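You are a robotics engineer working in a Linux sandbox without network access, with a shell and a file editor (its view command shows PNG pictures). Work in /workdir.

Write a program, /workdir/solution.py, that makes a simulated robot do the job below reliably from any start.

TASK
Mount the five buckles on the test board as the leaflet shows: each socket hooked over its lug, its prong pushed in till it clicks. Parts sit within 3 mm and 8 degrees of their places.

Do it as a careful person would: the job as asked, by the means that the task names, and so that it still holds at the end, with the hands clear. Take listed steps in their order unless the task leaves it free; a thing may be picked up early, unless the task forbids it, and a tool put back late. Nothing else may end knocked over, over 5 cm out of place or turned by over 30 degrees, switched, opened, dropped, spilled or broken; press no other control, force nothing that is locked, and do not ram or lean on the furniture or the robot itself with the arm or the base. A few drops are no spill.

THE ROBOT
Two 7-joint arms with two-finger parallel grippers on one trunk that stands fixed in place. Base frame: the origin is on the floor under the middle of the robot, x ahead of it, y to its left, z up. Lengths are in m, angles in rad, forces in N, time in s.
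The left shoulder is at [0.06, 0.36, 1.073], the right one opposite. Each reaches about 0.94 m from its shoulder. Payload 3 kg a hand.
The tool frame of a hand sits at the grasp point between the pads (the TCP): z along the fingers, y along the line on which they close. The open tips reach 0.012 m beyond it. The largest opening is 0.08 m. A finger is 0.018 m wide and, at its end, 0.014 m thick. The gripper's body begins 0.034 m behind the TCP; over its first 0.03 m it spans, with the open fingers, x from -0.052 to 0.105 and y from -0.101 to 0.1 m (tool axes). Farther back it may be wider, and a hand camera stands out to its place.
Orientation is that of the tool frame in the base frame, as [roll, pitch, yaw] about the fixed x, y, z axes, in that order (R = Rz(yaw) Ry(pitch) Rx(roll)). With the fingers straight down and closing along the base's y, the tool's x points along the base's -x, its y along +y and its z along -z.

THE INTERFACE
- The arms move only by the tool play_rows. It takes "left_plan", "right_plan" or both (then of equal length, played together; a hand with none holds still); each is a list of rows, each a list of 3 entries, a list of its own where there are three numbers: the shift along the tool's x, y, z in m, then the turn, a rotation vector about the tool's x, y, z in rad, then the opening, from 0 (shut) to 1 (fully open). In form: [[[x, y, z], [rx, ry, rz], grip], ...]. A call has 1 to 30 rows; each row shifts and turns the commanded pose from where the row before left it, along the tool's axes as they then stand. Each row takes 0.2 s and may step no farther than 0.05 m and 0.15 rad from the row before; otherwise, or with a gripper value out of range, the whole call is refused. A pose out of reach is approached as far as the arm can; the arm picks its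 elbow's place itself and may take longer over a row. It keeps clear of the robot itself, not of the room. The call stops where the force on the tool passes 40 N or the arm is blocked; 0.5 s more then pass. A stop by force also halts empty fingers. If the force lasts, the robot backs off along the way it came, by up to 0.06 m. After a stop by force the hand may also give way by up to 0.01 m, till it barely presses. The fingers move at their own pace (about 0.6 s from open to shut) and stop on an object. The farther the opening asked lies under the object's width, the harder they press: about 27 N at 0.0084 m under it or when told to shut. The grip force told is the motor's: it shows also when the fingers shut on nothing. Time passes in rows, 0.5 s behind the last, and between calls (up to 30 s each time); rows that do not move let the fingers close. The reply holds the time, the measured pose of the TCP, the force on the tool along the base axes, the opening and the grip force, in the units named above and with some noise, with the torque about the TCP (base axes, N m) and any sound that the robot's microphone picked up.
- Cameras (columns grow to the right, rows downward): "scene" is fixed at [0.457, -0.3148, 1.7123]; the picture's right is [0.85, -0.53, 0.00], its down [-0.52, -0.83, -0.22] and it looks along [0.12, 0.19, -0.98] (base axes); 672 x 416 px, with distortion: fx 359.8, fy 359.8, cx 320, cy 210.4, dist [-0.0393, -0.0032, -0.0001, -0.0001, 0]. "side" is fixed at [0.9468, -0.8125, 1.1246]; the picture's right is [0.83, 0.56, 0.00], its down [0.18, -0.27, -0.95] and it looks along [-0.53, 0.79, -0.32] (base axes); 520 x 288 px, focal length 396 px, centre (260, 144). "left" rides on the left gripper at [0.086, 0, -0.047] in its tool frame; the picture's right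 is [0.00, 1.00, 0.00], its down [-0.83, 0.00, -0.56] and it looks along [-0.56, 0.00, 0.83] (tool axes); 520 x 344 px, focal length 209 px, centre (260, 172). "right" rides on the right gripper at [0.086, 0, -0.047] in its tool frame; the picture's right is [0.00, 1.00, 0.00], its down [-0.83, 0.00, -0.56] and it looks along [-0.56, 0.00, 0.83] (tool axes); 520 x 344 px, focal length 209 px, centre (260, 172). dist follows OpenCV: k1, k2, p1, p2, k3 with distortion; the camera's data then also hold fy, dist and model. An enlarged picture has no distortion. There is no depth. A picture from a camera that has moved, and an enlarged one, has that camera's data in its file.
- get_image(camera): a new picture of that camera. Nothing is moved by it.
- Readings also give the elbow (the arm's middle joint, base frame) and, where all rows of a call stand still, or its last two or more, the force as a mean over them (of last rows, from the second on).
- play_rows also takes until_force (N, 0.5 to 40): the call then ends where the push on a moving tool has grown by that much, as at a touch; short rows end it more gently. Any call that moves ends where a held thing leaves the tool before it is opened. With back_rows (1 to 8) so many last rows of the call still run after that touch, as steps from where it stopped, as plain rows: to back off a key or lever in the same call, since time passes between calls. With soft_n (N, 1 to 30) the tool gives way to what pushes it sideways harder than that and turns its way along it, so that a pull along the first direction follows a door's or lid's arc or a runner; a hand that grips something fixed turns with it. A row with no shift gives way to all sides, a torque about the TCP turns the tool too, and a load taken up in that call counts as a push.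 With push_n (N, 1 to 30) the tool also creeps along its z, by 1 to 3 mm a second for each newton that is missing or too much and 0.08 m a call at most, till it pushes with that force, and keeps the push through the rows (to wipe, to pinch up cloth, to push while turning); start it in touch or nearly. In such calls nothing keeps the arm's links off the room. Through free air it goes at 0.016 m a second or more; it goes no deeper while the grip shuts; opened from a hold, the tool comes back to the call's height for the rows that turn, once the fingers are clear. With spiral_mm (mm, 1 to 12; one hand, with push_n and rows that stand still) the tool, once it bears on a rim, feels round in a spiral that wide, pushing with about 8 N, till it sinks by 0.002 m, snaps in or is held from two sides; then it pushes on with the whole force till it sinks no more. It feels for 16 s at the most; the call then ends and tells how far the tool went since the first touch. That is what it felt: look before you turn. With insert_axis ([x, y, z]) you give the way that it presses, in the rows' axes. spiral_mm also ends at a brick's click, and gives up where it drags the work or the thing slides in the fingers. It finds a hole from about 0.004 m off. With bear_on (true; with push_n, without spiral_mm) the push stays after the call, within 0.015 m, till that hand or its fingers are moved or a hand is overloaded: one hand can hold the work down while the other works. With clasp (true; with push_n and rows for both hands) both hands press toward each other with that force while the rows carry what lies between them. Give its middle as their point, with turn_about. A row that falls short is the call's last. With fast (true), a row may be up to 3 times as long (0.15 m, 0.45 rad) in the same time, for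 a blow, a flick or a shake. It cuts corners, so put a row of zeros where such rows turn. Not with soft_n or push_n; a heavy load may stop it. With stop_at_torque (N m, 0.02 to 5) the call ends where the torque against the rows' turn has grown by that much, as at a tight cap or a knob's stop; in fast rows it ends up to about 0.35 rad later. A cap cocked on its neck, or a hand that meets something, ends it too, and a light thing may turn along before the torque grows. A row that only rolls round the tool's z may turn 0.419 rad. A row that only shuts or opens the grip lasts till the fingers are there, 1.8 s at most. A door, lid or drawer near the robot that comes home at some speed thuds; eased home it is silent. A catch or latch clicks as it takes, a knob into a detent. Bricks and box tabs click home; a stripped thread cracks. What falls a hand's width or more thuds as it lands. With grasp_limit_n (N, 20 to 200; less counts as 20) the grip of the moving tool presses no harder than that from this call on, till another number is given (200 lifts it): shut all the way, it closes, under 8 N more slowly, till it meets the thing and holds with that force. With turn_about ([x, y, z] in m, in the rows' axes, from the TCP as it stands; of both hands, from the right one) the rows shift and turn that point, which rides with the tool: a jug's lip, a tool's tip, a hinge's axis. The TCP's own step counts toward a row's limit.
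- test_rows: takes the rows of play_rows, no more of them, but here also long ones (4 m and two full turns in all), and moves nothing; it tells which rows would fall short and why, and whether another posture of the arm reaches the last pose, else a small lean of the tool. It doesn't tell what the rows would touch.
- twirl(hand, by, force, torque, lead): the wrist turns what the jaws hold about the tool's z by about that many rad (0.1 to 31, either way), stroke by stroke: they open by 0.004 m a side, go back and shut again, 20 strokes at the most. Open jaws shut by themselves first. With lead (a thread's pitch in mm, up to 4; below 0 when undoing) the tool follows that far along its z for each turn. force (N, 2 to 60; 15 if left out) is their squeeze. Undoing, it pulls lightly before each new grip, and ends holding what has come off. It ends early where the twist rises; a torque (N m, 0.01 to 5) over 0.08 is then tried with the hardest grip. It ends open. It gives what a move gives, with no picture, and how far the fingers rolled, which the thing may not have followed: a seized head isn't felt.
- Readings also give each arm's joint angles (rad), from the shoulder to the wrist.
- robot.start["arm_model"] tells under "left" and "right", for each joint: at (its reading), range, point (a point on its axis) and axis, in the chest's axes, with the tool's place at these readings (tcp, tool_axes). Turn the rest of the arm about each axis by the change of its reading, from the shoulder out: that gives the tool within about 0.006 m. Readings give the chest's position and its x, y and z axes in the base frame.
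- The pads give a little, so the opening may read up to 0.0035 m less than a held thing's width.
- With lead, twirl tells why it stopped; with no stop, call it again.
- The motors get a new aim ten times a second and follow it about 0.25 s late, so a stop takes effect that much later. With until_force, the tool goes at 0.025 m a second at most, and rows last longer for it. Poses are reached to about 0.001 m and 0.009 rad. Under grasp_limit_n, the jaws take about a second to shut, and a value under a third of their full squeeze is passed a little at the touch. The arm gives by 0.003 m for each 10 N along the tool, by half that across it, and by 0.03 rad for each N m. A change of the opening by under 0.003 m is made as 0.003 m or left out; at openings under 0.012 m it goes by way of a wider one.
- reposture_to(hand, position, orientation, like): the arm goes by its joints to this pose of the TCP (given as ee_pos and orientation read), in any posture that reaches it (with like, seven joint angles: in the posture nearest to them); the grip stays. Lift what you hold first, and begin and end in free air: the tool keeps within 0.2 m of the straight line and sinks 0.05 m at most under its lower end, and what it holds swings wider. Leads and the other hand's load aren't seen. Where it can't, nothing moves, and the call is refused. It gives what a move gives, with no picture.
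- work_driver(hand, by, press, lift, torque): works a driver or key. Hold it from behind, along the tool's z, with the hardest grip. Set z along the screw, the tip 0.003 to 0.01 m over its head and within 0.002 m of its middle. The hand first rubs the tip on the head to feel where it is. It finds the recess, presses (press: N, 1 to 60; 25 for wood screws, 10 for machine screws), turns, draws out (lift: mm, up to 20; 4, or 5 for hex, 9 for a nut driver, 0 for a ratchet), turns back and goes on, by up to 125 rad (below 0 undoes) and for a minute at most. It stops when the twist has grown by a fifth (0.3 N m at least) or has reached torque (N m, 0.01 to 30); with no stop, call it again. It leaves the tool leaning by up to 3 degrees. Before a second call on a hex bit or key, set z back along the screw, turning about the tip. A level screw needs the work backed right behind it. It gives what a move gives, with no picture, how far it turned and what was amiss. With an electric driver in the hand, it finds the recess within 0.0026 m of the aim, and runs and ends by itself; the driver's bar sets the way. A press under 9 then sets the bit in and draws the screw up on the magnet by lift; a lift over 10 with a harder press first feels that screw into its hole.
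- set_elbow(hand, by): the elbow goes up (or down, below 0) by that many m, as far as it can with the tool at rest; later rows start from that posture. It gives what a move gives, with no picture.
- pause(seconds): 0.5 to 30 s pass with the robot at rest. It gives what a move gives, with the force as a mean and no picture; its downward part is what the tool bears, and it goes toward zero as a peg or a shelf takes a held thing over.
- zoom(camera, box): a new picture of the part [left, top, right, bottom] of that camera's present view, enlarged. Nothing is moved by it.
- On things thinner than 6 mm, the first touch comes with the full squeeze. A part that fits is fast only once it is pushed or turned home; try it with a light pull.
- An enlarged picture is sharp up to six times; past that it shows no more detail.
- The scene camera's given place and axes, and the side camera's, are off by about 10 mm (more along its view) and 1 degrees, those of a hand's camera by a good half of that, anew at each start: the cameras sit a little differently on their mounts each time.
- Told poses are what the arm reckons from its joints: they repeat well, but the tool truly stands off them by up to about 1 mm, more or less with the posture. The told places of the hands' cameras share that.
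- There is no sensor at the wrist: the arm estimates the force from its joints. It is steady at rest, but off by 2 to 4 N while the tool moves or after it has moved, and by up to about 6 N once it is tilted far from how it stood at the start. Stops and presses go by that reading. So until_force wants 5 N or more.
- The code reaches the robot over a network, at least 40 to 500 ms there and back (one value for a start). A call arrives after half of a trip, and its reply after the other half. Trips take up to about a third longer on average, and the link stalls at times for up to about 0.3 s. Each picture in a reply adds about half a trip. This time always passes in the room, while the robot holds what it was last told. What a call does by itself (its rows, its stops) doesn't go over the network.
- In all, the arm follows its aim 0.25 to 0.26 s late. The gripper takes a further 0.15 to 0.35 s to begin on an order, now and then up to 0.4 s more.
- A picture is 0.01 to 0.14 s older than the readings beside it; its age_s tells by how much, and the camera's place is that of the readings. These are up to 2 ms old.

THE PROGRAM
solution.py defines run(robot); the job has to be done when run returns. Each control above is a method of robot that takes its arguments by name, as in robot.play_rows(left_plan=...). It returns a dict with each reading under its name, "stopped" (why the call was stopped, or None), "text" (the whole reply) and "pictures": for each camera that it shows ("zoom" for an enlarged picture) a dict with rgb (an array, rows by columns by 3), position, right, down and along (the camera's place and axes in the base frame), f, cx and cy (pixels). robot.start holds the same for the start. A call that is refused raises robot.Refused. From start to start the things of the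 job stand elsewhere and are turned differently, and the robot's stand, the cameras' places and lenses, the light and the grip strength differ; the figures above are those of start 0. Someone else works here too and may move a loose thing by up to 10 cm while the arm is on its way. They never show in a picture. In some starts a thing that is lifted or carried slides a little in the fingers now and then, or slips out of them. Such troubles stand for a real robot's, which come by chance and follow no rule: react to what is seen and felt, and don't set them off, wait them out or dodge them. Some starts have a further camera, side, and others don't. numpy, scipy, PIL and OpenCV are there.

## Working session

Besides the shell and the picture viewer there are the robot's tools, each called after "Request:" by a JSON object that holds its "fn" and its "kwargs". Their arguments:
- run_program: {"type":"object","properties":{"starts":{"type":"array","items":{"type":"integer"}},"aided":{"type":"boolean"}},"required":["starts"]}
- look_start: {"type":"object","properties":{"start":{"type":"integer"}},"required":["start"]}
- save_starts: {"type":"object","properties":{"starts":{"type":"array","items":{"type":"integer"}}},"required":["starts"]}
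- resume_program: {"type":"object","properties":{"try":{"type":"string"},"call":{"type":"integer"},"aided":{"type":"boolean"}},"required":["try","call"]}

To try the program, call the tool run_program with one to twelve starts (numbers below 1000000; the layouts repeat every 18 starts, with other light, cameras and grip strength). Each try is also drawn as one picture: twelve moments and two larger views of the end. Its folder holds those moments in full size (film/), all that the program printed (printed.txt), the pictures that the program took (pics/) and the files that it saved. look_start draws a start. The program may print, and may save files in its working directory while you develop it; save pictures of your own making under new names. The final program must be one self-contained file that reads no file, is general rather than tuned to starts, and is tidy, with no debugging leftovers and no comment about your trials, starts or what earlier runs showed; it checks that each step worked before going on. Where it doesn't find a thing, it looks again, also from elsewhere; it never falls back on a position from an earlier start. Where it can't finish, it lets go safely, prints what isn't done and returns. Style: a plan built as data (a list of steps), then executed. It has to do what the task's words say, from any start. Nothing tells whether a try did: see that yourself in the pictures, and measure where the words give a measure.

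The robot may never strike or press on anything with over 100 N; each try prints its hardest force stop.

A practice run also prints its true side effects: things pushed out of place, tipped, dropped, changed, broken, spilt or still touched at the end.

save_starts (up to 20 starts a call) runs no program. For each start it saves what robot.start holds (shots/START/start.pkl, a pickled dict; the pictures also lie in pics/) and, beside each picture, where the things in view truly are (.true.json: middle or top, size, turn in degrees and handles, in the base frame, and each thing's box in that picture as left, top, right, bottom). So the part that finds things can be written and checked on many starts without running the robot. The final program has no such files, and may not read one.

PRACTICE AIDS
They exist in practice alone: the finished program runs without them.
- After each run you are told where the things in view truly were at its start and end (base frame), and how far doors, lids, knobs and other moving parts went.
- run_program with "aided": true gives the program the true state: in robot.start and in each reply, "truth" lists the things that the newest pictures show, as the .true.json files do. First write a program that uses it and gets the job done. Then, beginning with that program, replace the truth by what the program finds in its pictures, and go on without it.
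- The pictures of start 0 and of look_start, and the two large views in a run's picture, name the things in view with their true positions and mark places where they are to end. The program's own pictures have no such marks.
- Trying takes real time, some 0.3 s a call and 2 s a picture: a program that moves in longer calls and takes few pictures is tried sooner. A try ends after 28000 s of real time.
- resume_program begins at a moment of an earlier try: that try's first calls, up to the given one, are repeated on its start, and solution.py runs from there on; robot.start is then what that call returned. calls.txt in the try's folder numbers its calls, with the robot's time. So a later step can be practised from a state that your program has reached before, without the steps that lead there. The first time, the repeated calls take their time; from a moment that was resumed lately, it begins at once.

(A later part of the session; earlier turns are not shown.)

```bash
cd /workdir && cat src/f_bench.py src/g_plan.py; cat x/debug.py; cat build.py
```

```text
# ---------------------------------------------------------------------------
# The bench: where things are, and how the arms get about among them
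# ---------------------------------------------------------------------------

STANDING, RECOGNISED, CONFIRMED = 0.72, 0.6, 0.5
OVER_ALL, ROOM_FOR_TWO = 0.30, 0.42
CAUTION = 5 * MM
LEANING_RISE = 11 * MM

# Round the board's middle: how far back and how high a camera goes, with the hand's heading and lean in degrees.
CALIBRATION_LOOKS = [(0.11, 0.24, 0, 0), (0.1, 0.22, 55, -20), (0.06, 0.23, 0, -25), (0.1, 0.22, -55, -20),
                     (0.19, 0.18, 0, 15)]
# Where a camera goes in the board's frame, again with heading and lean.
WIDE_LOOKS = [((x, -0.2, 0.385), 0, -18) for x in (0.22, -0.22)]
SURVEY_LOOKS = [((x, y, 0.385), 0, -18) for x, y in
                ((0, -0.2), (-0.22, -0.2), (-0.28, 0.04), (0, 0), (0.28, 0.02), (0.28, -0.22))]
SECOND_LOOKS = [((x, y, 0.385), 20, -5) for x, y in
                ((0.35, -0.12), (0.14, -0.12), (0.14, 0.05), (-0.14, 0.05), (-0.14, -0.12))]


class Bench:
    def __init__(self, robot):
        self.robot = robot
        self.arms = [Arm(robot, side) for side in ("left", "right")]
        self.arm = None
        self.board = self.clutter = None
        self.places, self.maps = {}, []
        self.surveyed = False
        self.askew, self.latched, self.passed = set(), set(), set()
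        self.mishaps = Counter()

    # What is where

    def is_at(self, part, place, shift, turn):
        """Whether a part is known to lie near a pose on the board."""
        if part not in self.places:
            return False
        distance, angle = apart(self.places[part], self.board @ place)
        return distance < shift and angle < turn

    def hooked(self, colour):
        return self.is_at(SOCKETS[colour], SOCKETS[colour].seat, 3 * MM, 8 * DEG)

    def mounted(self, part):
        return self.hooked(part.colour) and (part.kind == "socket" or part.colour in self.latched)

    def corners(self, part):
        return carried(self.places[part], part.shape.corners)

    def over_board(self, points):
        return (abs(carried(inverse(self.board), points)[..., :2]) < np.multiply(BOARD_HALF, MM)).all()

    def clearance(self, points, ignored=()):
        """The least level distance from these points to anything that is as high as they are."""
        heights = points[:, 2] - self.board[2, 3]
        if heights.min() < TABLE_Z + 1 * MM:
            return -1.0
        least = self.clutter.clearance(points) - CAUTION
        points = points[heights < (LUG_HEIGHT + 2) * MM]
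        if not len(points):
            return least
        boxes = [(pose, part.shape.corners) for part, pose in self.places.items() if part not in ignored]
        for pose, corners in boxes + [(self.board, corners) for corners in (BOARD_PLATE, *LUGS)]:
            low, high = corners.min(0), corners.max(0)
            local = (points - pose[:3, 3]) @ pose[:3, :3]
            local = local[local[:, 2] < high[2] + 1.5 * MM, :2]
            gaps = np.maximum(np.maximum(low[:2] - local, local - high[:2]), 0)
            least = min(least, np.hypot(*gaps.T).min(initial=1.0))
        return least

    # Getting about

    def crew(self):
        """The arm nearer to the board, and the other one too if it can work there past the first one's home."""
        near, far = sorted(self.arms, key=lambda arm: np.linalg.norm(arm.shoulder - self.board[:3, 3]))
        return [near, far] if np.linalg.norm((near.home - self.board)[:2, 3]) > ROOM_FOR_TWO else [near]

    def lifted(self, tool, height):
        """A pose of the working hand, raised if need be to this height over the board."""
        return self.arm.within_reach(raised(tool, max(0.0, self.board[2, 3] + height - tool[2, 3])), 2 * MM)

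    def park(self):
        if self.arm:
            self.arm.travel([self.lifted(self.arm.pose, OVER_ALL), self.arm.home])
            self.arm = None

    def use(self, arm):
        """Bring this arm to work and the other out of its way."""
        if arm is not self.arm:
            self.park()
            self.arm = arm
        if not arm.calibrated:
            self.calibrate()
        return arm

    def routes(self, start, goal):
        """Ways from one tool pose to another: low and straight ones, then higher ones, then sloping ones."""
        def in_front(tool, line):
            return rigid(min(0.0, line - carried(inverse(self.board), tool[:3, 3])[1]) * self.board[:3, 1]) @ tool

        lowest = max(start[2, 3], goal[2, 3]) - self.board[2, 3]
        heights = (lowest, 0.08, 0.12, 0.17, 0.23, OVER_ALL)
        for height in sorted(heights, key=lambda height: (height < lowest, abs(height - lowest))):
            first, last = self.lifted(start, height), self.lifted(goal, height)
            for line in (np.inf, 0.0, -0.08):
                yield [first, in_front(first, line), in_front(last, line), last, goal]

    def go(self, goal, load=np.zeros((0, 3))):
        """Take the working hand, with a load at these points of its frame, to a pose in free air."""
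        arm = self.arm
        points = np.vstack([hand_points(arm.jaws), load])

        def passable(tool):
            at_an_end = any(np.linalg.norm((tool - end)[:2, 3]) + 0.1 * apart(tool, end)[1] < 20 * MM
                            for end in (arm.pose, goal))
            return arm.has_room(tool) and (at_an_end or self.clearance(carried(tool, points)) > 4 * MM)

        for stations in self.routes(arm.pose, goal):
            if all(passable(tool) for tool in arm.path(stations)):
                return arm.travel(stations)
        raise Trouble(f"there is no clear way for the {arm.side} hand")

    def look_from(self, eye, heading, lean, over=OVER_ALL):
        """A picture from a place that is given in the board's frame and reached at the height `over`."""
        arm = self.arm
        goal = arm.viewpoint(carried(self.board, eye), yaw_of(self.board) + heading * DEG, lean * DEG)
        arm.travel([self.lifted(arm.pose, over), self.lifted(goal, over), goal])
        arm.unwind()
        arm.settle()
        return arm.look()

    # Finding things

    def first_pictures(self):
        """Pictures that may show the board: those at hand, then new ones from other places."""
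        yield from self.robot.start["pictures"].values()
        height, width = np.shape(self.robot.start["pictures"]["scene"]["rgb"])[:2]
        for left, top in itertools.product((1, 0, 2), repeat=2):
            box = [left * width // 4, top * height // 4, (left + 2) * width // 4, (top + 2) * height // 4]
            yield self.robot.zoom(camera="scene", box=box)["pictures"]["zoom"]
        for arm in self.arms:
            for swing in (0, 35 * DEG, -35 * DEG):
                place = arm.shoulder + [0.42 * np.cos(swing), 0.42 * np.sin(swing), 0.03]
                arm.travel([tool_at(place, swing - 90 * DEG, -10 * DEG)])
                yield self.robot.get_image(camera=arm.side)["pictures"][arm.side]
            arm.travel([arm.home])

    def find_board(self):
        """Clear the view, find the board, and set the nearer arm to work on it."""
        self.arm = None
        for arm in self.arms:
            arm.travel([raised(arm.pose, max(0.0, arm.home[2, 3] - arm.pose[2, 3])), arm.home])
        for picture in self.first_pictures():
            if marks := find_marks(View(picture)):
                self.board = marks[0]
                for arm in self.arms:
                    arm.travel([arm.home])
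                self.use(self.crew()[0])
                return
        raise Trouble("the board is nowhere to be seen")

    def calibrate(self):
        """Learn from the board how the working hand's camera sits on its mount; looks far apart give the heading."""
        arm = self.arm
        easy = wrapped(arm.easy_heading(self.board[:3, 3]) - yaw_of(self.board)) / DEG
        views = []
        for back, height, heading, lean in CALIBRATION_LOOKS:
            heading += easy - np.clip(easy, -70, 70)
            eye = carried(level((0, -0.01, 0), heading * DEG), (0, -back, height))
            views.append(self.look_from(eye, heading, lean, over=0.13 if views else OVER_ALL))
        views += [self.look_from(*look) for look in WIDE_LOOKS]
        board, fix, support = calibrate([self.without(view, PARTS) for view in views]) or (None, None, 0)
        if support < RECOGNISED:
            raise Trouble(f"the {arm.side} camera does not make out the board")
        if any(other.calibrated for other in self.arms):
            arm.frame = self.board @ inverse(board)
        else:
            self.board = board
        arm.fix, arm.calibrated = fix, True

    def check_board(self, view):
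        """Follow the board if a picture shows that it has been moved."""
        marks = find_marks(view)
        if marks and np.linalg.norm((marks[0] - self.board)[:2, 3]) > 3 * MM:
            guess = level([*marks[0][:2, 3], self.board[2, 3]], yaw_of(marks[0]))
            before, now = (fit(BOARD, [view], pose, [5 * MM, 5 * MM, 0], [0, 0, 2 * DEG], 6 * MM)
                           for pose in (self.board, guess))
            found = max(before, now, key=lambda option: option.support)
            if found.support > CONFIRMED and apart(found.pose, self.board)[0] > 2.5 * MM:
                self.places = {part: found.pose @ inverse(self.board) @ pose
                               for part, pose in self.places.items() if self.mounted(part)}
                self.board = found.pose

    def without(self, view, parts):
        """A picture with these parts left out, as far as their places are known."""
        view = copy.deepcopy(view)
        for part in set(parts) & set(self.places):
            view.hide(self.corners(part))
        return view

    def close_up(self, corners, margin, subjects):
        """An enlarged picture in which the mounted parts, but for the subjects, are left out."""
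        return self.without(self.arm.look(corners, margin), set(filter(self.mounted, PARTS)) - set(subjects))

    def recognise(self, view):
        """Look closer at each patch that has the colour of a missing part; gives those that match none."""
        doubtful = []
        for colour in STRAP:
            halves = SOCKETS[colour], PRONGS[colour]
            for spot in colour_spots(self.without(view, halves), self.board, colour):
                if missing := [part for part in halves if part not in self.places]:
                    whole = self.arm.look([spot], 0.75 * PRONGS[colour].size[0] + 12 * MM)
                    close = self.without(whole, filter(self.mounted, PARTS))
                    fits = {part: fit_anyhow(part.shape, close, spot) for part in missing}
                    part = max(fits, key=lambda part: fits[part].support)
                    if fits[part].support > RECOGNISED and has_colour(close, part, fits[part].pose):
                        self.places[part] = fits[part].pose
                    else:
                        doubtful.append((colour, whole, spot))
        return doubtful

    def was_free(self, spot):
        """Whether a spot lies on the table, where some survey has shown nothing but the kit."""
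        return any(old.clearance(spot[None]) > 0 and old.inside_edge(spot[None]) > 0 for old in self.maps)

    def find_askew(self, part, doubtful):
        """Seek a part that stands on edge or leans on something, where most pictures agree on it."""
        fits = []
        for colour, view, spot in doubtful:
            if colour == part.colour and self.was_free(spot):
                view = self.without(view, (SOCKETS[colour], PRONGS[colour]))
                flat, *on_edge = (fit_anyhow(part.shape, view, spot, rest) for rest in [np.eye(4)] + ON_EDGE)
                fits += [found for found in on_edge if found.support > STANDING and has_colour(view, part, found.pose)]
                if has_colour(view, part, flat.pose):
                    fits.append(flat._replace(pose=raised(flat.pose, LEANING_RISE)))
        if fits:
            middles = np.array([carried(found.pose, part.shape.middle) for found in fits])
            extents = np.array([found.extent for found in fits])
            backing = (np.linalg.norm(middles - middles[:, None], axis=-1) < 8 * MM) @ extents ** 2
            self.places[part] = fits[np.argmax(backing * extents)].pose
            self.askew.add(part)

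    def survey(self):
        """Look the table over afresh: the board, the loose parts and whatever is in the way."""
        if not any(arm.calibrated for arm in self.arms):
            self.find_board()
        self.use(self.crew()[0])
        self.places = {part: pose for part, pose in self.places.items() if self.mounted(part)}
        self.arm.jaws = FULL_OPENING
        views, doubtful = [], []
        for look in SURVEY_LOOKS + SECOND_LOOKS:
            if look in SECOND_LOOKS and len(self.places) == len(PARTS):
                break
            views.append(self.look_from(*look))
            if len(views) == 1:
                self.check_board(views[0])
            doubtful += self.recognise(views[-1])
        for part in PARTS:
            if part not in self.places:
                self.find_askew(part, doubtful)
        kit = [self.corners(part) for part in self.places] + [carried(self.board, BOARD_PLATE)]
        self.clutter = Clutter(self.board, views, kit)
        self.maps.append(self.clutter)
        self.surveyed = True

    def confirm(self, part):
        """Measure a part from close by; gives whether it lay just where it was thought to."""
        before = self.places[part]
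        view = self.close_up(self.corners(part), 12 * MM, [part])
        found = fit_lying(part.shape, view, before, 12 * MM, 15 * DEG)
        if found.support < RECOGNISED:
            del self.places[part]
            raise Trouble(f"the {part.name} is not where it was")
        self.places[part] = found.pose
        distance, angle = apart(before, found.pose)
        return distance < 2.5 * MM and angle < 3 * DEG
# ---------------------------------------------------------------------------
# Choosing how to take a part, or how to slide it to where it can be taken
# ---------------------------------------------------------------------------

# `hold` is the tool's pose in the part's frame. With a `goal`, shut fingertips slide the part there.
Approach = namedtuple("Approach", "arm hold jaws goal")

TIP_GAP = 2.5 * MM
LOOK_BACK = 75 * MM
CARRY_HEIGHT = 32 * MM

# Headings and leans of the hand in degrees. Mounting needs the jaws on a part's sides and the camera behind it.
MOUNTING_GRIPS = [(0, lean) for lean in (0, 10, 18)]
ALL_GRIPS = list(itertools.product((0, 90, -90, 180), (0, 10, 18, -12, -25)))
PINCH_LEANS = (0, -25, 18)
PRESSES = list(itertools.product(range(-180, 180, 15), (0, 18, -20, -35), (0, -1, 1)))


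def tips_over(place, heading, lean):
    """The tool pose that sets the pads over a place, with their lowest edge at its height."""
    height = FINGER_END * np.cos(lean) + FINGER_HALF_WIDTH * abs(np.sin(lean))
    return level(place, heading) @ tool_at((0, -9 * MM * np.sin(lean), height), 0, lean)


def grip_hold(part, heading, lean):
    """The hold that sets the pads low on a part's sides or, if the heading is crosswise, on its ends."""
    spot = part.waist if abs(np.cos(heading)) > 0.5 else part.shape.middle[1]
    return tips_over((0, spot, TIP_GAP), heading, lean)


def press_hold(part, heading, lean, side):
    """The hold that sets the lowest edge of the shut fingertips on a part's back, in its middle or to one side."""
    edge = shifted(np.sign(lean) * FINGER_HALF_WIDTH, 0, FINGER_END)
    spot = side * (part.size[0] / 2 - 8 * MM), part.back, part.size[2]
    return tool_at(spot, heading, lean) @ inverse(edge)


def span(part, hold):
    """How wide a part is between the jaws."""
    return abs(hold[:3, 1]) @ part.size


def way_in(tool):
    """The pose from which a hand looks at its work, the pose just over it, and the pose at it."""
    return tool @ shifted(z=-LOOK_BACK), raised(tool, 18 * MM), tool


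def room_for(bench, tools, jaws, ignored):
    return min(bench.clearance(carried(tool, hand_points(jaws)), ignored) for tool in tools)


def choose_grip(bench, part, pose, mounting, spare=0.0):
    """The best way to take a part from this pose to its seat, or else to its lane; or None."""
    needed = 1.5 * MM * (1 + bench.mishaps[part] % 3) + spare
    goal = bench.board @ (part.seat if mounting else part.lane)
    grips, options = MOUNTING_GRIPS if mounting else ALL_GRIPS, []
    for (rank, arm), (heading, lean) in itertools.product(enumerate(bench.crew()), grips):
        hold = grip_hold(part, heading * DEG, lean * DEG)
        taking, leaving = way_in(pose @ hold), way_in(goal @ hold)
        if (all(arm.can_reach(tool, 3 * MM + spare) for tool in taking)
                and all(arm.can_reach(tool, 10 * MM) for tool in leaving)):
            strain = max(0.0, 1 - min(arm.slack(tool) for tool in taking + leaving) / (30 * MM))
            swing = abs(arm.twist(taking[0]) - arm.twist(arm.pose)) / np.pi
            cost = abs(lean) / 18 + 5 * bool(heading) + 4 * strain + 4 * rank + swing
            options.append((cost, arm, hold, taking if mounting else taking + leaving))
    for _, arm, hold, tools in sorted(options, key=lambda option: option[0]):
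        for play in (9 * MM, 5 * MM):
            if all(room_for(bench, [tool], span(part, hold) + play, [part]) > needed for tool in tools):
                return Approach(arm, hold, span(part, hold) + play, None)
    return None


def slides_freely(bench, part, poses):
    """Whether a part can slide through these poses without meeting anything or leaving its ground."""
    low, high = part.shape.corners.min(0), part.shape.corners.max(0)
    body = box_points((low[0], high[0]), (low[1], high[1]), (5 * MM, 5 * MM), 4 * MM)[::2]
    at_end = carried(poses[-1], part.shape.corners)
    if poses[0][2, 3] > bench.board[2, 3] + TABLE_Z / 2:
        supported = bench.over_board(at_end)
    else:
        supported = bench.clutter.inside_edge(at_end) > 8 * MM
    at_first = bench.clearance(carried(poses[0], body), [part])
    return supported and all(
        bench.clearance(carried(pose, body), [part]) > min(4 * MM, at_first + 0.5 * MM * (count - 1))
        for count, pose in enumerate(poses) if count)


def choose_slide(bench, part, pose):
    """The shortest straight slide after which a part can be taken; or None."""
    presses = []
    for (rank, arm), (heading, lean, side) in itertools.product(enumerate(bench.crew()), PRESSES):
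        hold = press_hold(part, heading * DEG, lean * DEG, side)
        tools = way_in(pose @ hold)
        if all(arm.can_reach(tool, 5 * MM) for tool in tools):
            room = room_for(bench, tools, 0.0, [part])
            if room > 2 * MM:
                cost = abs(lean) / 30 + abs(heading) / 180 + 3 * abs(side) + 4 * rank
                presses.append((cost - 2 * min(room, arm.slack(tools[-1]), 20 * MM) / (20 * MM), arm, hold))
    presses.sort(key=lambda press: press[0])
    for distance, bearing in itertools.product((12, 24, 36, 50, 70, 95, 125, 160, 200), range(0, 360, 15)):
        goal = rigid(distance * MM * np.array([np.cos(bearing * DEG), np.sin(bearing * DEG), 0])) @ pose
        poses = [pose] + between(pose, goal, 6 * MM, 1)
        if not (presses and slides_freely(bench, part, poses) and choose_grip(bench, part, goal, False, 5 * MM)):
            continue
        for _, arm, hold in presses:
            tools = [stage @ hold for stage in poses[::-2]] + [way_in(goal @ hold)[0]]
            if all(arm.can_reach(tool, 5 * MM) for tool in tools) and room_for(bench, tools, 0.0, [part]) > 2 * MM:
                return Approach(arm, hold, 0.0, goal)
    return None


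def stands_on_edge(pose):
    return upright_axis(pose) != 2


def choose_pinch(bench, part, pose, lean):
    """The best way to take hold of a part, off its middle and off square if need be; or None."""
    points, body = carried(pose, part.shape.points), carried(pose, (0, part.back, part.shape.middle[2]))
    ground = bench.board[2, 3] + (0 if bench.over_board(body) else TABLE_Z)
    top = points[:, 2].max()
    heights = np.arange(max(ground + TIP_GAP, top - 36 * MM), top - 5 * MM, 3 * MM)
    options = []
    for heading, aside in itertools.product(np.arange(0, 360, 15) * DEG, spaced(part.size[0] / 2, 3 * MM)):
        frame = level(body, heading) @ shifted(y=aside)
        along, across, _ = carried(inverse(frame), points).T
        along = along[abs(across) < FINGER_HALF_WIDTH + 3 * MM]
        squareness = abs(frame[:3, 0] @ pose[:3, :2]).max()
        if len(along) and np.ptp(along) < FULL_OPENING - 12 * MM and squareness > (0.95 if stands_on_edge(pose) else 0):
            place = carried(frame, ((along.min() + along.max()) / 2, 0, 0))[:2]
            options += [(abs(aside) / (6 * MM) + 10 * (1 - squareness) + count + 4 * rank, arm,
                         tips_over((*place, height), heading, lean), round(np.ptp(along) + 12 * MM, 3))
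                        for count, height in enumerate(heights) for rank, arm in enumerate(bench.crew())]
    loose = [other for other in bench.places if not bench.mounted(other)]
    needed = 1.5 * MM * (1 + bench.mishaps[part] % 3)
    for _, arm, tool, jaws in sorted(options, key=lambda option: option[0]):
        tools = [tool, raised(tool, CARRY_HEIGHT)]
        if (all(arm.can_reach(stage, 3 * MM) for stage in tools) and room_for(bench, tools, jaws, [part]) > needed
                and all(room_for(bench, [tool], shut * MM, loose) > needed for shut in range(0, int(jaws / MM), 20))):
            return Approach(arm, inverse(pose) @ tool, jaws, None)
    return None


def choose_release(bench, part, held, lean):
    """The tool pose, leaning this far, at which to let a pinched part go in its lane; or None."""
    arm, spot = bench.arm, carried(bench.board @ part.lane, part.shape.middle * [1, 1, 0])
    tools = []
    for heading in np.arange(0, 360, 15) * DEG:
        tool = tool_at(spot + [0, 0, FINGER_END + 2 * TIP_GAP], heading, lean)
        tools.append(shifted(*(spot - carried(tool @ held, part.shape.middle))[:2]) @ tool)
    for tool in sorted(tools, key=lambda tool: apart(tool @ held, bench.board)[1]):
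        stages = [tool, raised(tool, CARRY_HEIGHT)]
        if (all(arm.can_reach(stage, 10 * MM) for stage in stages)
                and room_for(bench, stages, round(min(arm.opening + 14 * MM, FULL_OPENING), 3), [part]) > 2 * MM):
            return tool
    return None
import pickle,time,traceback
np.set_printoptions(precision=3,suppress=True,linewidth=200)
def show(T): return np.r_[T[:3,3]*1e3,turn_of(T)/DEG].round(1).tolist()
_D=dict(n=0,t=0,bench=None,calls=0); _log=open('log.txt','w')
def L(*a): print('%6.1f #%d'%(_D['t'],_D['calls']),*a,file=_log,flush=True)
def dump(view,items,tag,zoom=1):
    if _D['n']>1200: return 0
    im=cv2.resize((255*(view.rgb.clip(0,255)/255)**.75).astype(np.uint8),None,fx=zoom,fy=zoom,interpolation=cv2.INTER_CUBIC)
    for k,(shape,pose) in enumerate(items):
        q=view.project(carried(pose,shape.points)); ok=view.shows(q)&shape.visible_from(carried(inverse(pose),view.camera[:3,3]))
        for p in q[ok]: cv2.circle(im,tuple(np.round((p+.5)*zoom-.5).astype(int).tolist()),0,[(0,255,255),(255,0,255),(255,255,255)][k%3],-1)
    _D['n']+=1; cv2.putText(im,'%d %s'%(_D['n'],tag),(5,20),0,.6,(255,255,0),2)
    cv2.imwrite('ov_%03d.jpg'%_D['n'],im[...,::-1]); return _D['n']
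def inb(p): return show(inverse(_D['bench'].board)@p)
def name_of(shape): return next((p.name for p in PARTS if p.shape is shape),'buckle')
def wrap(owner,name,after=None,before=None):
    f=owner[name] if isinstance(owner,dict) else getattr(owner,name)
    def g(*a,**k):
        if before: before(*a,**k)
        t=time.time(); r=f(*a,**k); _D['dt']=time.time()-t
        if after: after(r,*a,**k)
        return r
    if isinstance(owner,dict): owner[name]=g
    else: setattr(owner,name,g)
G=globals(); _keep=[]
def keep(tag,view,shape,guess,r): 
    if r.support<.75 and _D['n']<500:
        d=dict(view.__dict__); d['rgb']=d['rgb'].astype(np.uint8); pickle.dump((tag,d,name_of(shape),guess,r.pose,r.support,_D['n']),open('fit%03d.pkl'%_D['n'],'wb'))
def _read(r,arm,reply):
    _D['t']=reply.get('time',0); arm.q=np.array(reply[arm.side+'_joint angles']); arm.elb=np.array(reply[arm.side+'_elbow'])
    if reply.get('heard'): L('   HEARD',reply['heard'])
    if reply.get('stopped') and 'as much as was asked' not in reply['stopped']: L('   STOP',reply['stopped'][:200])
wrap(Arm,'read',_read)
wrap(Bench,'__init__',lambda r,b,robot:_D.update(bench=b))
wrap(Bench,'calibrate',lambda r,b:L('cal',b.arm.side,show(b.board),'fix',show(b.arm.fix),'frame',show(b.arm.frame)))
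wrap(G,'calibrate',lambda r,v:L('cal support',r and round(float(r[2]),2)))
_in=[0]
def _any(r,shape,view,spot,rest=None): _in[0]=0; L('  anyhow',name_of(shape),inb(r.pose),'%.2f'%r.support,'ov',dump(view,[(shape,r.pose)],name_of(shape)+' %.2f'%r.support)); keep('any',view,shape,spot,r)
wrap(G,'fit_anyhow',_any,lambda *a:_in.__setitem__(0,1))
def _ly(r,shape,view,guess,*a):
    if not _in[0]: L('  lying',name_of(shape),'moved',show(inverse(guess)@r.pose),'at',inb(r.pose),'%.2f'%r.support,'ov',dump(view,[(shape,r.pose)],name_of(shape)+' %.2f'%r.support)); keep('lying',view,shape,guess,r)
wrap(G,'fit_lying',_ly)
def _h(r,shape,view,tool,held): L('  held',name_of(shape),show(inverse(tool@held)@r.pose),'%.2f'%r.support,'ov',dump(view,[(shape,r.pose)],'held %.2f'%r.support)); keep('held',view,shape,(tool,held),r)
wrap(G,'fit_held',_h)
def _cl(r,c,board,views,kit):
    _D['maps']=_D.get('maps',0)+1
    if _D['maps']<25: pickle.dump(dict(board=board,views=[dict(v.__dict__,rgb=v.rgb.astype(np.uint8)) for v in views],kit=kit,places={p.name:q for p,q in _D['bench'].places.items()}),open('map%d.pkl'%_D['maps'],'wb'))
wrap(Clutter,'__init__',_cl)
wrap(Bench,'survey',lambda r,b:L('survey missing',[p.name for p in PARTS if p not in b.places]),lambda b:L('SURVEY'))
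def _ap(tag):
    def f(r,bench,part,pose,mounting=None,spare=0):
        if not spare and not _D.get('quiet'): L(' ',tag,part.name,r and (r.arm.side,'hold',show(r.hold@inverse(tool_at((0,0,0)))),'jaws %.0f'%(r.jaws*1e3),'slack %.0f'%(r.arm.slack(pose@r.hold)*1e3),r.goal is not None and show(inverse(pose)@r.goal)),'%.1fs'%_D['dt'])
    return f
wrap(G,'choose_grip',_ap('GRIP')); wrap(G,'choose_slide',_ap('SLIDE'))
wrap(Arm,'lower',lambda r,arm,t,step,force:L('   lower left %.1f'%(r*1e3),'off',((arm.pose-t)[:2,3]@_D['bench'].board[:2,:2]*1e3).round(1),'F',arm.force,bool(arm.stopped)))
wrap(Arm,'set_jaws',lambda r,arm,o:L('   jaws %.1f -> %.1f'%(o*1e3,arm.opening*1e3)))
def _fo(r,arm,poses,**k):
    if _D.get('press'): L('   press',inb(arm.pose)[:3],(arm.force@_D['bench'].board[:3,:3]).round(1))
wrap(Arm,'follow',_fo)
wrap(G,'press_home',lambda *a:_D.update(press=0),lambda arm,*a:(_D.update(press=1),_fo(0,arm,0)))
def _tr(arm,st):
    if _D['bench'] is not None and _D['bench'].clutter is not None and len(st)==5: L('   route',arm.side,[tuple(np.round(inb(s)[:3]).astype(int).tolist()) for s in st[:4]])
def swivel(arm):
    w=carried(arm.told,(0,0,-WRIST_BACK))-arm.shoulder; n=np.cross([0,0,1],w); n/=np.linalg.norm(n); return (arm.elb-arm.shoulder)@n
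def _tr2(r,arm,st): L('      Q',arm.side[0],arm.q,'elbow',arm.elb,'aside %.3f'%swivel(arm),'twist %.0f'%(arm.twist(arm.pose)/DEG),'slack %.3f'%arm.slack(arm.pose),'err %.1f %.1f'%(apart(arm.pose,st[-1])[0]*1e3,apart(arm.pose,st[-1])[1]/DEG))
_travel=Arm.travel
def _travel2(arm,st):
    _tr(arm,st)
    try: _travel(arm,st)
    finally: _tr2(0,arm,st)
Arm.travel=_travel2
_unw=Arm.unwind
def _unw2(arm):
    q=arm.q.copy(); p=arm.pose; _unw(arm)
    if abs(q[2])>ELBOW_DRIFT: L('      UNWIND',q,'->',arm.q,'moved %.1f'%(apart(p,arm.pose)[0]*1e3))
Arm.unwind=_unw2
_ns=next_step
def next_step(b,t):
    _D['quiet']=1; s=_ns(b,t); _D['quiet']=0; L('STEP',s and (s.part.name,s.task,t[s])); return s
_print=print
def print(*a,**k):
    if 'file' not in k: L('PRINT',*a)
    if 'file' in k or 'Not done' in a[0] and 'holds' in a[0]: _print(*a,**k)
class Counting:
    def __init__(s,r): s.r=r
    def __getattr__(s,n):
        v=getattr(s.r,n)
        if n in('start','Refused'): return v
        def f(**k):
            _D['calls']+=1; r=v(**k)
            if _D.get('gf') is None and max(r.get('right_gripper_force',0),r.get('left_gripper_force',0))>5: _D['gf']=1; L('gripforce',r.get('right_gripper_force'),r.get('left_gripper_force'))
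            return r
        return f
_run=run
def run(robot):
    try: _run(Counting(robot))
    except Exception: L(traceback.format_exc()); raise
import glob,sys
files=sorted(glob.glob('/workdir/src/[a-y]_*.py'))
extra=sys.argv[1:]
if extra and extra[0].startswith('upto='):
    files=[f for f in files if f.split('/')[-1][0]<=extra[0][5:]]; extra=extra[1:]
txt='\n\n'.join(open(f).read().rstrip('\n')+'\n' for f in files+extra)
open('/workdir/solution.py','w').write(txt)
compile(txt,'s','exec'); print(len(txt.splitlines()),'lines')
```

```bash
cd /workdir && awk '$1>=455 && $1<=600' runs/047_start1025/log.txt | cut -c1-220 | head -150; sed -n 320,345p runs/047_start1025/calls.txt | cut -c1-200
```

```text
 456.2 #313       Q l [ 0.37   0.784 -0.087  1.602  0.093  0.761  1.782] elbow [0.325 0.265 1.239] aside -0.014 twist 150 slack 0.112 err 1.2 0.2
 457.3 #315   lying red prong moved [-0.1, 0.4, 0.0, -0.0, -0.0, 0.1] at [207.1, -130.3, -16.0, -0.0, -0.0, -1.3] 0.95 ov 59
 458.8 #316       Q l [ 0.368  0.897 -0.087  1.569  0.101  0.679  1.778] elbow [0.341 0.259 1.206] aside -0.016 twist 150 slack 0.106 err 0.9 0.4
 460.6 #317    lower left 0.3 off [ 0.3 -0.3] F [-1.1 -0.7 -0.3] False
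 462.1 #318    jaws 0.0 -> 22.4
 463.7 #319    route left [(207, -144, 48), (207, -144, 48), (-128, -28, 48), (-128, -28, 48)]
 467.3 #320       Q l [ 0.377  0.199 -0.075  2.875  0.195  0.073  1.677] elbow [0.195 0.313 1.367] aside -0.012 twist 149 slack 0.044 err 1.4 0.3
 468.4 #322   held red prong [0.8, -0.1, 0.5, -0.5, 0.1, 0.3] 0.92 ov 60
 469.5 #323       Q l [ 0.398  0.194 -0.094  2.882  0.185  0.063  1.689] elbow [0.193 0.312 1.367] aside -0.013 twist 149 slack 0.042 err 0.3 0.4
 471.9 #324    lower left -0.1 off [-0.1 -0. ] F [-1.6 -0.5  0.2] False
 474.1 #325    lower left 2.4 off [0.  0.1] F [-1.2 -0.4  0.1] True
 475.5 #326    jaws 31.4 -> 31.5
 478.0 #328       Q l [ 0.59   0.002 -0.346  2.913 -0.058  0.227  1.869] elbow [0.141 0.34  1.389] aside 0.001 twist 149 slack 0.033 err 1.3 0.0
 478.0 #329   lying red prong moved [0.1, 0.5, -0.0, -0.0, -0.0, 0.0] at [-128.4, -13.9, -0.0, -0.0, -0.0, 0.0] 0.92 ov 61
 478.0 #329 STEP ('red prong', 'push it in till it clicks', 0)
 478.0 #329   GRIP red prong ('left', 'hold', [0.0, -14.6, 16.9, 10.0, 0.0, 0.0], 'jaws 32', 'slack 64', False) 0.0s
 478.0 #329    route left [(-129, -28, 91), (-129, -28, 91), (-128, -42, 91), (-128, -42, 91)]
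 482.5 #330       Q l [ 1.972  0.482 -1.365  2.812  0.796  0.461  1.422] elbow [0.071 0.18  1.345] aside -0.162 twist 152 slack 0.049 err 1.1 0.3
 483.3 #331       UNWIND [ 1.972  0.482 -1.365  2.812  0.796  0.461  1.422] -> [ 1.972  0.48  -1.365  2.812  0.798  0.459  1.421] moved 0.2
 484.4 #333   lying red prong moved [0.1, -0.0, 0.0, -0.0, -0.0, 0.0] at [-128.3, -13.9, 0.0, -0.0, -0.0, 0.1] 0.92 ov 62
 485.9 #334       Q l [ 1.504  0.522 -0.874  2.751  1.033  0.297  1.223] elbow [0.137 0.161 1.321] aside -0.160 twist 150 slack 0.057 err 0.3 0.2
 487.9 #335    lower left -0.2 off [0.4 0. ] F [-2.3  0.  -1.2] False
 489.4 #336    jaws 0.0 -> 22.4
 494.6 #338    press [-133.4, 13.1, 16.8] [-9.5 -2.3  1.1]
 495.3 #339    press [-133.7, 13.1, 16.8] [-9.2 -5.5  1.7]
 496.1 #340    press [-133.6, 13.2, 16.8] [-10.6  -8.8   1.9]
 496.8 #341    press [-134.0, 14.6, 16.8] [-12.6 -12.5   1.8]
 497.6 #342    press [-134.0, 14.6, 16.8] [-11.9 -15.6   0.8]
 498.4 #343    press [-134.1, 14.6, 16.8] [-10.7 -17.9   0.6]
 499.1 #344    press [-134.1, 15.0, 17.0] [-11.5 -22.3   1.1]
 499.9 #345    press [-134.0, 15.9, 17.3] [-10.4 -23.9   0.5]
 500.7 #346    press [-133.6, 17.3, 17.2] [-10.8 -24.3   1.4]
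 501.4 #347    press [-133.6, 19.0, 17.7] [ -9.3 -24.6   0.9]
 502.2 #348    press [-133.4, 19.7, 17.3] [-10.5 -26.1   3.2]
 502.9 #349    press [-133.2, 21.5, 17.7] [ -9.1 -23.3   1. ]
 503.7 #350    press [-133.3, 21.6, 17.6] [ -8.1 -25.8   3.7]
 504.9 #351    press [-133.0, 21.7, 17.6] [ -7.2 -10.    0.4]
 505.6 #352    press [-132.8, 21.4, 17.5] [-6.1 -4.6 -0.3]
 506.4 #353    press [-132.8, 21.3, 17.3] [-7.5 -2.5  0.3]
 510.2 #355    jaws 31.4 -> 31.5
 511.6 #356    route left [(-130, 17, 94), (-130, 17, 94), (-128, 20, 94), (-128, 20, 94)]
 513.1 #357       Q l [ 1.874  0.422 -1.44   2.873  0.761  0.391  1.267] elbow [0.096 0.203 1.357] aside -0.146 twist 141 slack 0.031 err 0.7 0.4
 513.1 #358   lying buckle moved [-3.4, 3.8, 0.0, 0.0, -0.0, 2.9] at [-131.9, 31.7, 0.0, 0.0, -0.0, 2.9] 0.61 ov 63
 513.1 #358 PRINT red prong, push it in till it clicks: the red buckle is not as it should be
 515.2 #360 STEP ('red socket', 'lay it where the jaws have room', 1)
 515.2 #360 SURVEY
 519.3 #361       Q l [ 2.225 -0.169 -1.88   2.054  0.145  1.14   1.171] elbow [0.17  0.374 1.38 ] aside 0.044 twist 118 slack 0.213 err 1.1 0.3
 523.5 #362       UNWIND [ 2.225 -0.169 -1.88   2.054  0.145  1.14   1.171] -> [0.14  0.058 0.166 2.046 0.3   1.169 1.058] moved 0.5
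 524.5 #365   anyhow red socket [-133.7, 33.7, -0.0, -0.0, 0.0, -174.8] 0.54 ov 64
 524.5 #365   anyhow red prong [-132.7, 24.7, -0.0, 0.0, -0.0, 4.5] 0.74 ov 65
 524.5 #366   anyhow blue prong [266.5, 67.8, -16.0, -0.0, 0.0, -14.0] 0.98 ov 66
 524.5 #367   anyhow black prong [-142.2, -257.0, -16.0, -0.0, 0.0, -86.8] 0.12 ov 67
 524.5 #368   anyhow black prong [240.7, -49.6, -16.0, -0.0, -0.0, -15.5] 0.88 ov 68
 529.8 #369       Q l [ 0.26  -0.492  0.223  2.592  0.394  1.227  0.853] elbow [-0.021  0.363  1.39 ] aside -0.034 twist 114 slack 0.130 err 0.1 0.2
 530.9 #372   anyhow red socket [-126.4, 28.4, -0.0, 0.0, -0.0, 4.3] 0.62 ov 69
 534.2 #373       Q l [-0.291 -0.958 -0.195  2.885  0.103  1.389  0.942] elbow [-0.148  0.314  1.321] aside 0.062 twist 106 slack 0.042 err 1.1 0.3
 538.2 #376       Q l [-0.065 -0.119 -0.058  2.255  0.309  1.154  1.016] elbow [0.104 0.368 1.397] aside 0.001 twist 117 slack 0.231 err 0.4 0.2
 542.0 #379       Q l [-0.08   0.674 -0.049  1.138  0.319  1.447  1.159] elbow [0.32  0.385 1.269] aside -0.005 twist 120 slack 0.041 err 0.5 0.5
 545.8 #382       Q l [0.161 0.651 0.063 1.178 0.265 1.422 1.192] elbow [0.313 0.314 1.275] aside 0.004 twist 120 slack 0.046 err 1.4 0.2
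 546.9 #384 survey missing []
 546.9 #384 STEP ('red prong', 'push it in till it clicks', 1)
 546.9 #384   GRIP red prong ('left', 'hold', [0.0, -14.6, 16.9, 10.0, 0.0, 0.0], 'jaws 32', 'slack 52', False) 0.0s
 546.9 #384    route left [(236, -141, 315), (236, -141, 315), (-130, -3, 315), (-130, -3, 315)]
 553.4 #385       Q l [-1.279 -0.098  1.496  2.902 -0.243  0.302  2.073] elbow [0.132 0.312 1.388] aside -0.028 twist 147 slack 0.035 err 0.3 0.1
 556.2 #386       UNWIND [-1.279 -0.098  1.496  2.902 -0.243  0.302  2.073] -> [-1.148 -0.894  1.749  2.793  1.258  0.784  1.068] moved 0.3
 557.3 #388   lying red prong moved [-0.6, 0.4, -0.0, -0.0, -0.0, -0.0] at [-133.3, 25.0, -0.0, 0.0, -0.0, 4.5] 0.95 ov 70
 558.8 #389       Q l [-1.368 -0.923  2.012  2.733  1.491  0.695  0.902] elbow [0.078 0.077 1.236] aside -0.272 twist 145 slack 0.044 err 0.2 0.4
 560.8 #390    lower left 0.4 off [ 0.2 -0.4] F [-0.4 -0.9  0.6] False
 562.3 #391    jaws 0.0 -> 22.2
 563.6 #392    press [-132.2, 9.9, 17.5] [-2.1 -3.  -1.3]
 564.3 #393    press [-132.9, 10.7, 17.2] [-4.7 -3.5 -1.5]
 565.1 #394    press [-133.0, 12.0, 17.2] [-5.4 -2.8 -1.1]
 565.9 #395    press [-133.4, 12.9, 17.3] [-7.1 -5.7  1.2]
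 566.6 #396    press [-133.5, 13.4, 17.3] [-6.2 -7.2  0.8]
 567.4 #397    press [-133.4, 13.7, 17.3] [ -5.4 -11.6   0.5]
 568.1 #398    press [-133.7, 13.9, 17.5] [ -2.8 -15.1   0.4]
 568.9 #399    press [-133.8, 14.0, 17.5] [ -4.5 -18.3   1.1]
 569.7 #400    press [-134.3, 14.3, 17.9] [ -3.4 -19.2  -2.1]
 570.4 #401    press [-134.3, 14.4, 17.9] [ -4.8 -23.2   0.1]
 571.2 #402    press [-134.5, 14.6, 18.1] [ -7.5 -27.1   1.9]
 572.0 #403    press [-134.3, 16.5, 18.5] [ -2.2 -24.9   0.1]
 572.7 #404    press [-134.0, 18.9, 19.2] [ -0.7 -21.9  -0.3]
 573.7 #405    press [-134.2, 18.4, 19.0] [  0.4 -11.5  -0.7]
 574.5 #406    press [-133.6, 18.3, 18.7] [-1.3 -5.  -1.1]
 575.2 #407    press [-133.5, 17.7, 19.8] [-0.7 -1.9 -1.7]
 577.4 #408 PRINT red prong, push it in till it clicks: the red prong did not click
 579.6 #410    lower left 20.4 off [0.2 0.2] F [ 0.3 -0.2 -0.2] True
 581.0 #411    jaws 31.2 -> 31.2
 583.1 #412 STEP ('red prong', 'push it in till it clicks', 2)
 583.1 #412 SURVEY
 587.3 #413       Q l [-1.478 -0.41   1.637  2.021  0.693  1.356  0.771] elbow [0.13  0.222 1.361] aside -0.114 twist 118 slack 0.216 err 0.8 0.2
 590.9 #414       UNWIND [-1.478 -0.41   1.637  2.021  0.693  1.356  0.771] -> [0.283 0.047 0.01  2.058 0.321 1.182 1.035] moved 0.6
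 592.0 #417   anyhow red prong [-133.2, 24.7, -0.0, 0.0, -0.0, 2.0] 0.98 ov 71
 592.0 #418   anyhow blue prong [266.2, 67.9, -16.0, -0.0, 0.0, -14.0] 0.98 ov 72
 592.0 #419   anyhow black prong [-154.1, -257.8, -16.0, 0.0, -0.0, 83.9] 0.13 ov 73
 592.0 #420   anyhow black prong [240.5, -49.5, -16.0, -0.0, -0.0, -15.5] 0.87 ov 74
 596.6 #421       Q l [ 0.386 -0.489  0.108  2.604  0.349  1.199  0.902] elbow [-0.014  0.38   1.391] aside -0.016 twist 115 slack 0.127 err 1.5 0.4
320 467.3 s play_rows
321 468.4 s pause
322 468.4 s zoom
323 469.5 s play_rows
324 471.9 s play_rows
325 474.1 s play_rows
326 475.5 s play_rows
327 476.8 s play_rows
328 478.0 s play_rows
329 478.1 s zoom
330 482.5 s play_rows
331 483.3 s reposture_to
332 484.4 s pause
333 484.4 s zoom
334 485.9 s play_rows
335 487.9 s play_rows
336 489.4 s play_rows
337 490.4 s play_rows
338 494.6 s play_rows
339 495.3 s play_rows
340 496.1 s play_rows
341 496.8 s play_rows
342 497.6 s play_rows
343 498.4 s play_rows
344 499.1 s play_rows
345 499.9 s play_rows
```

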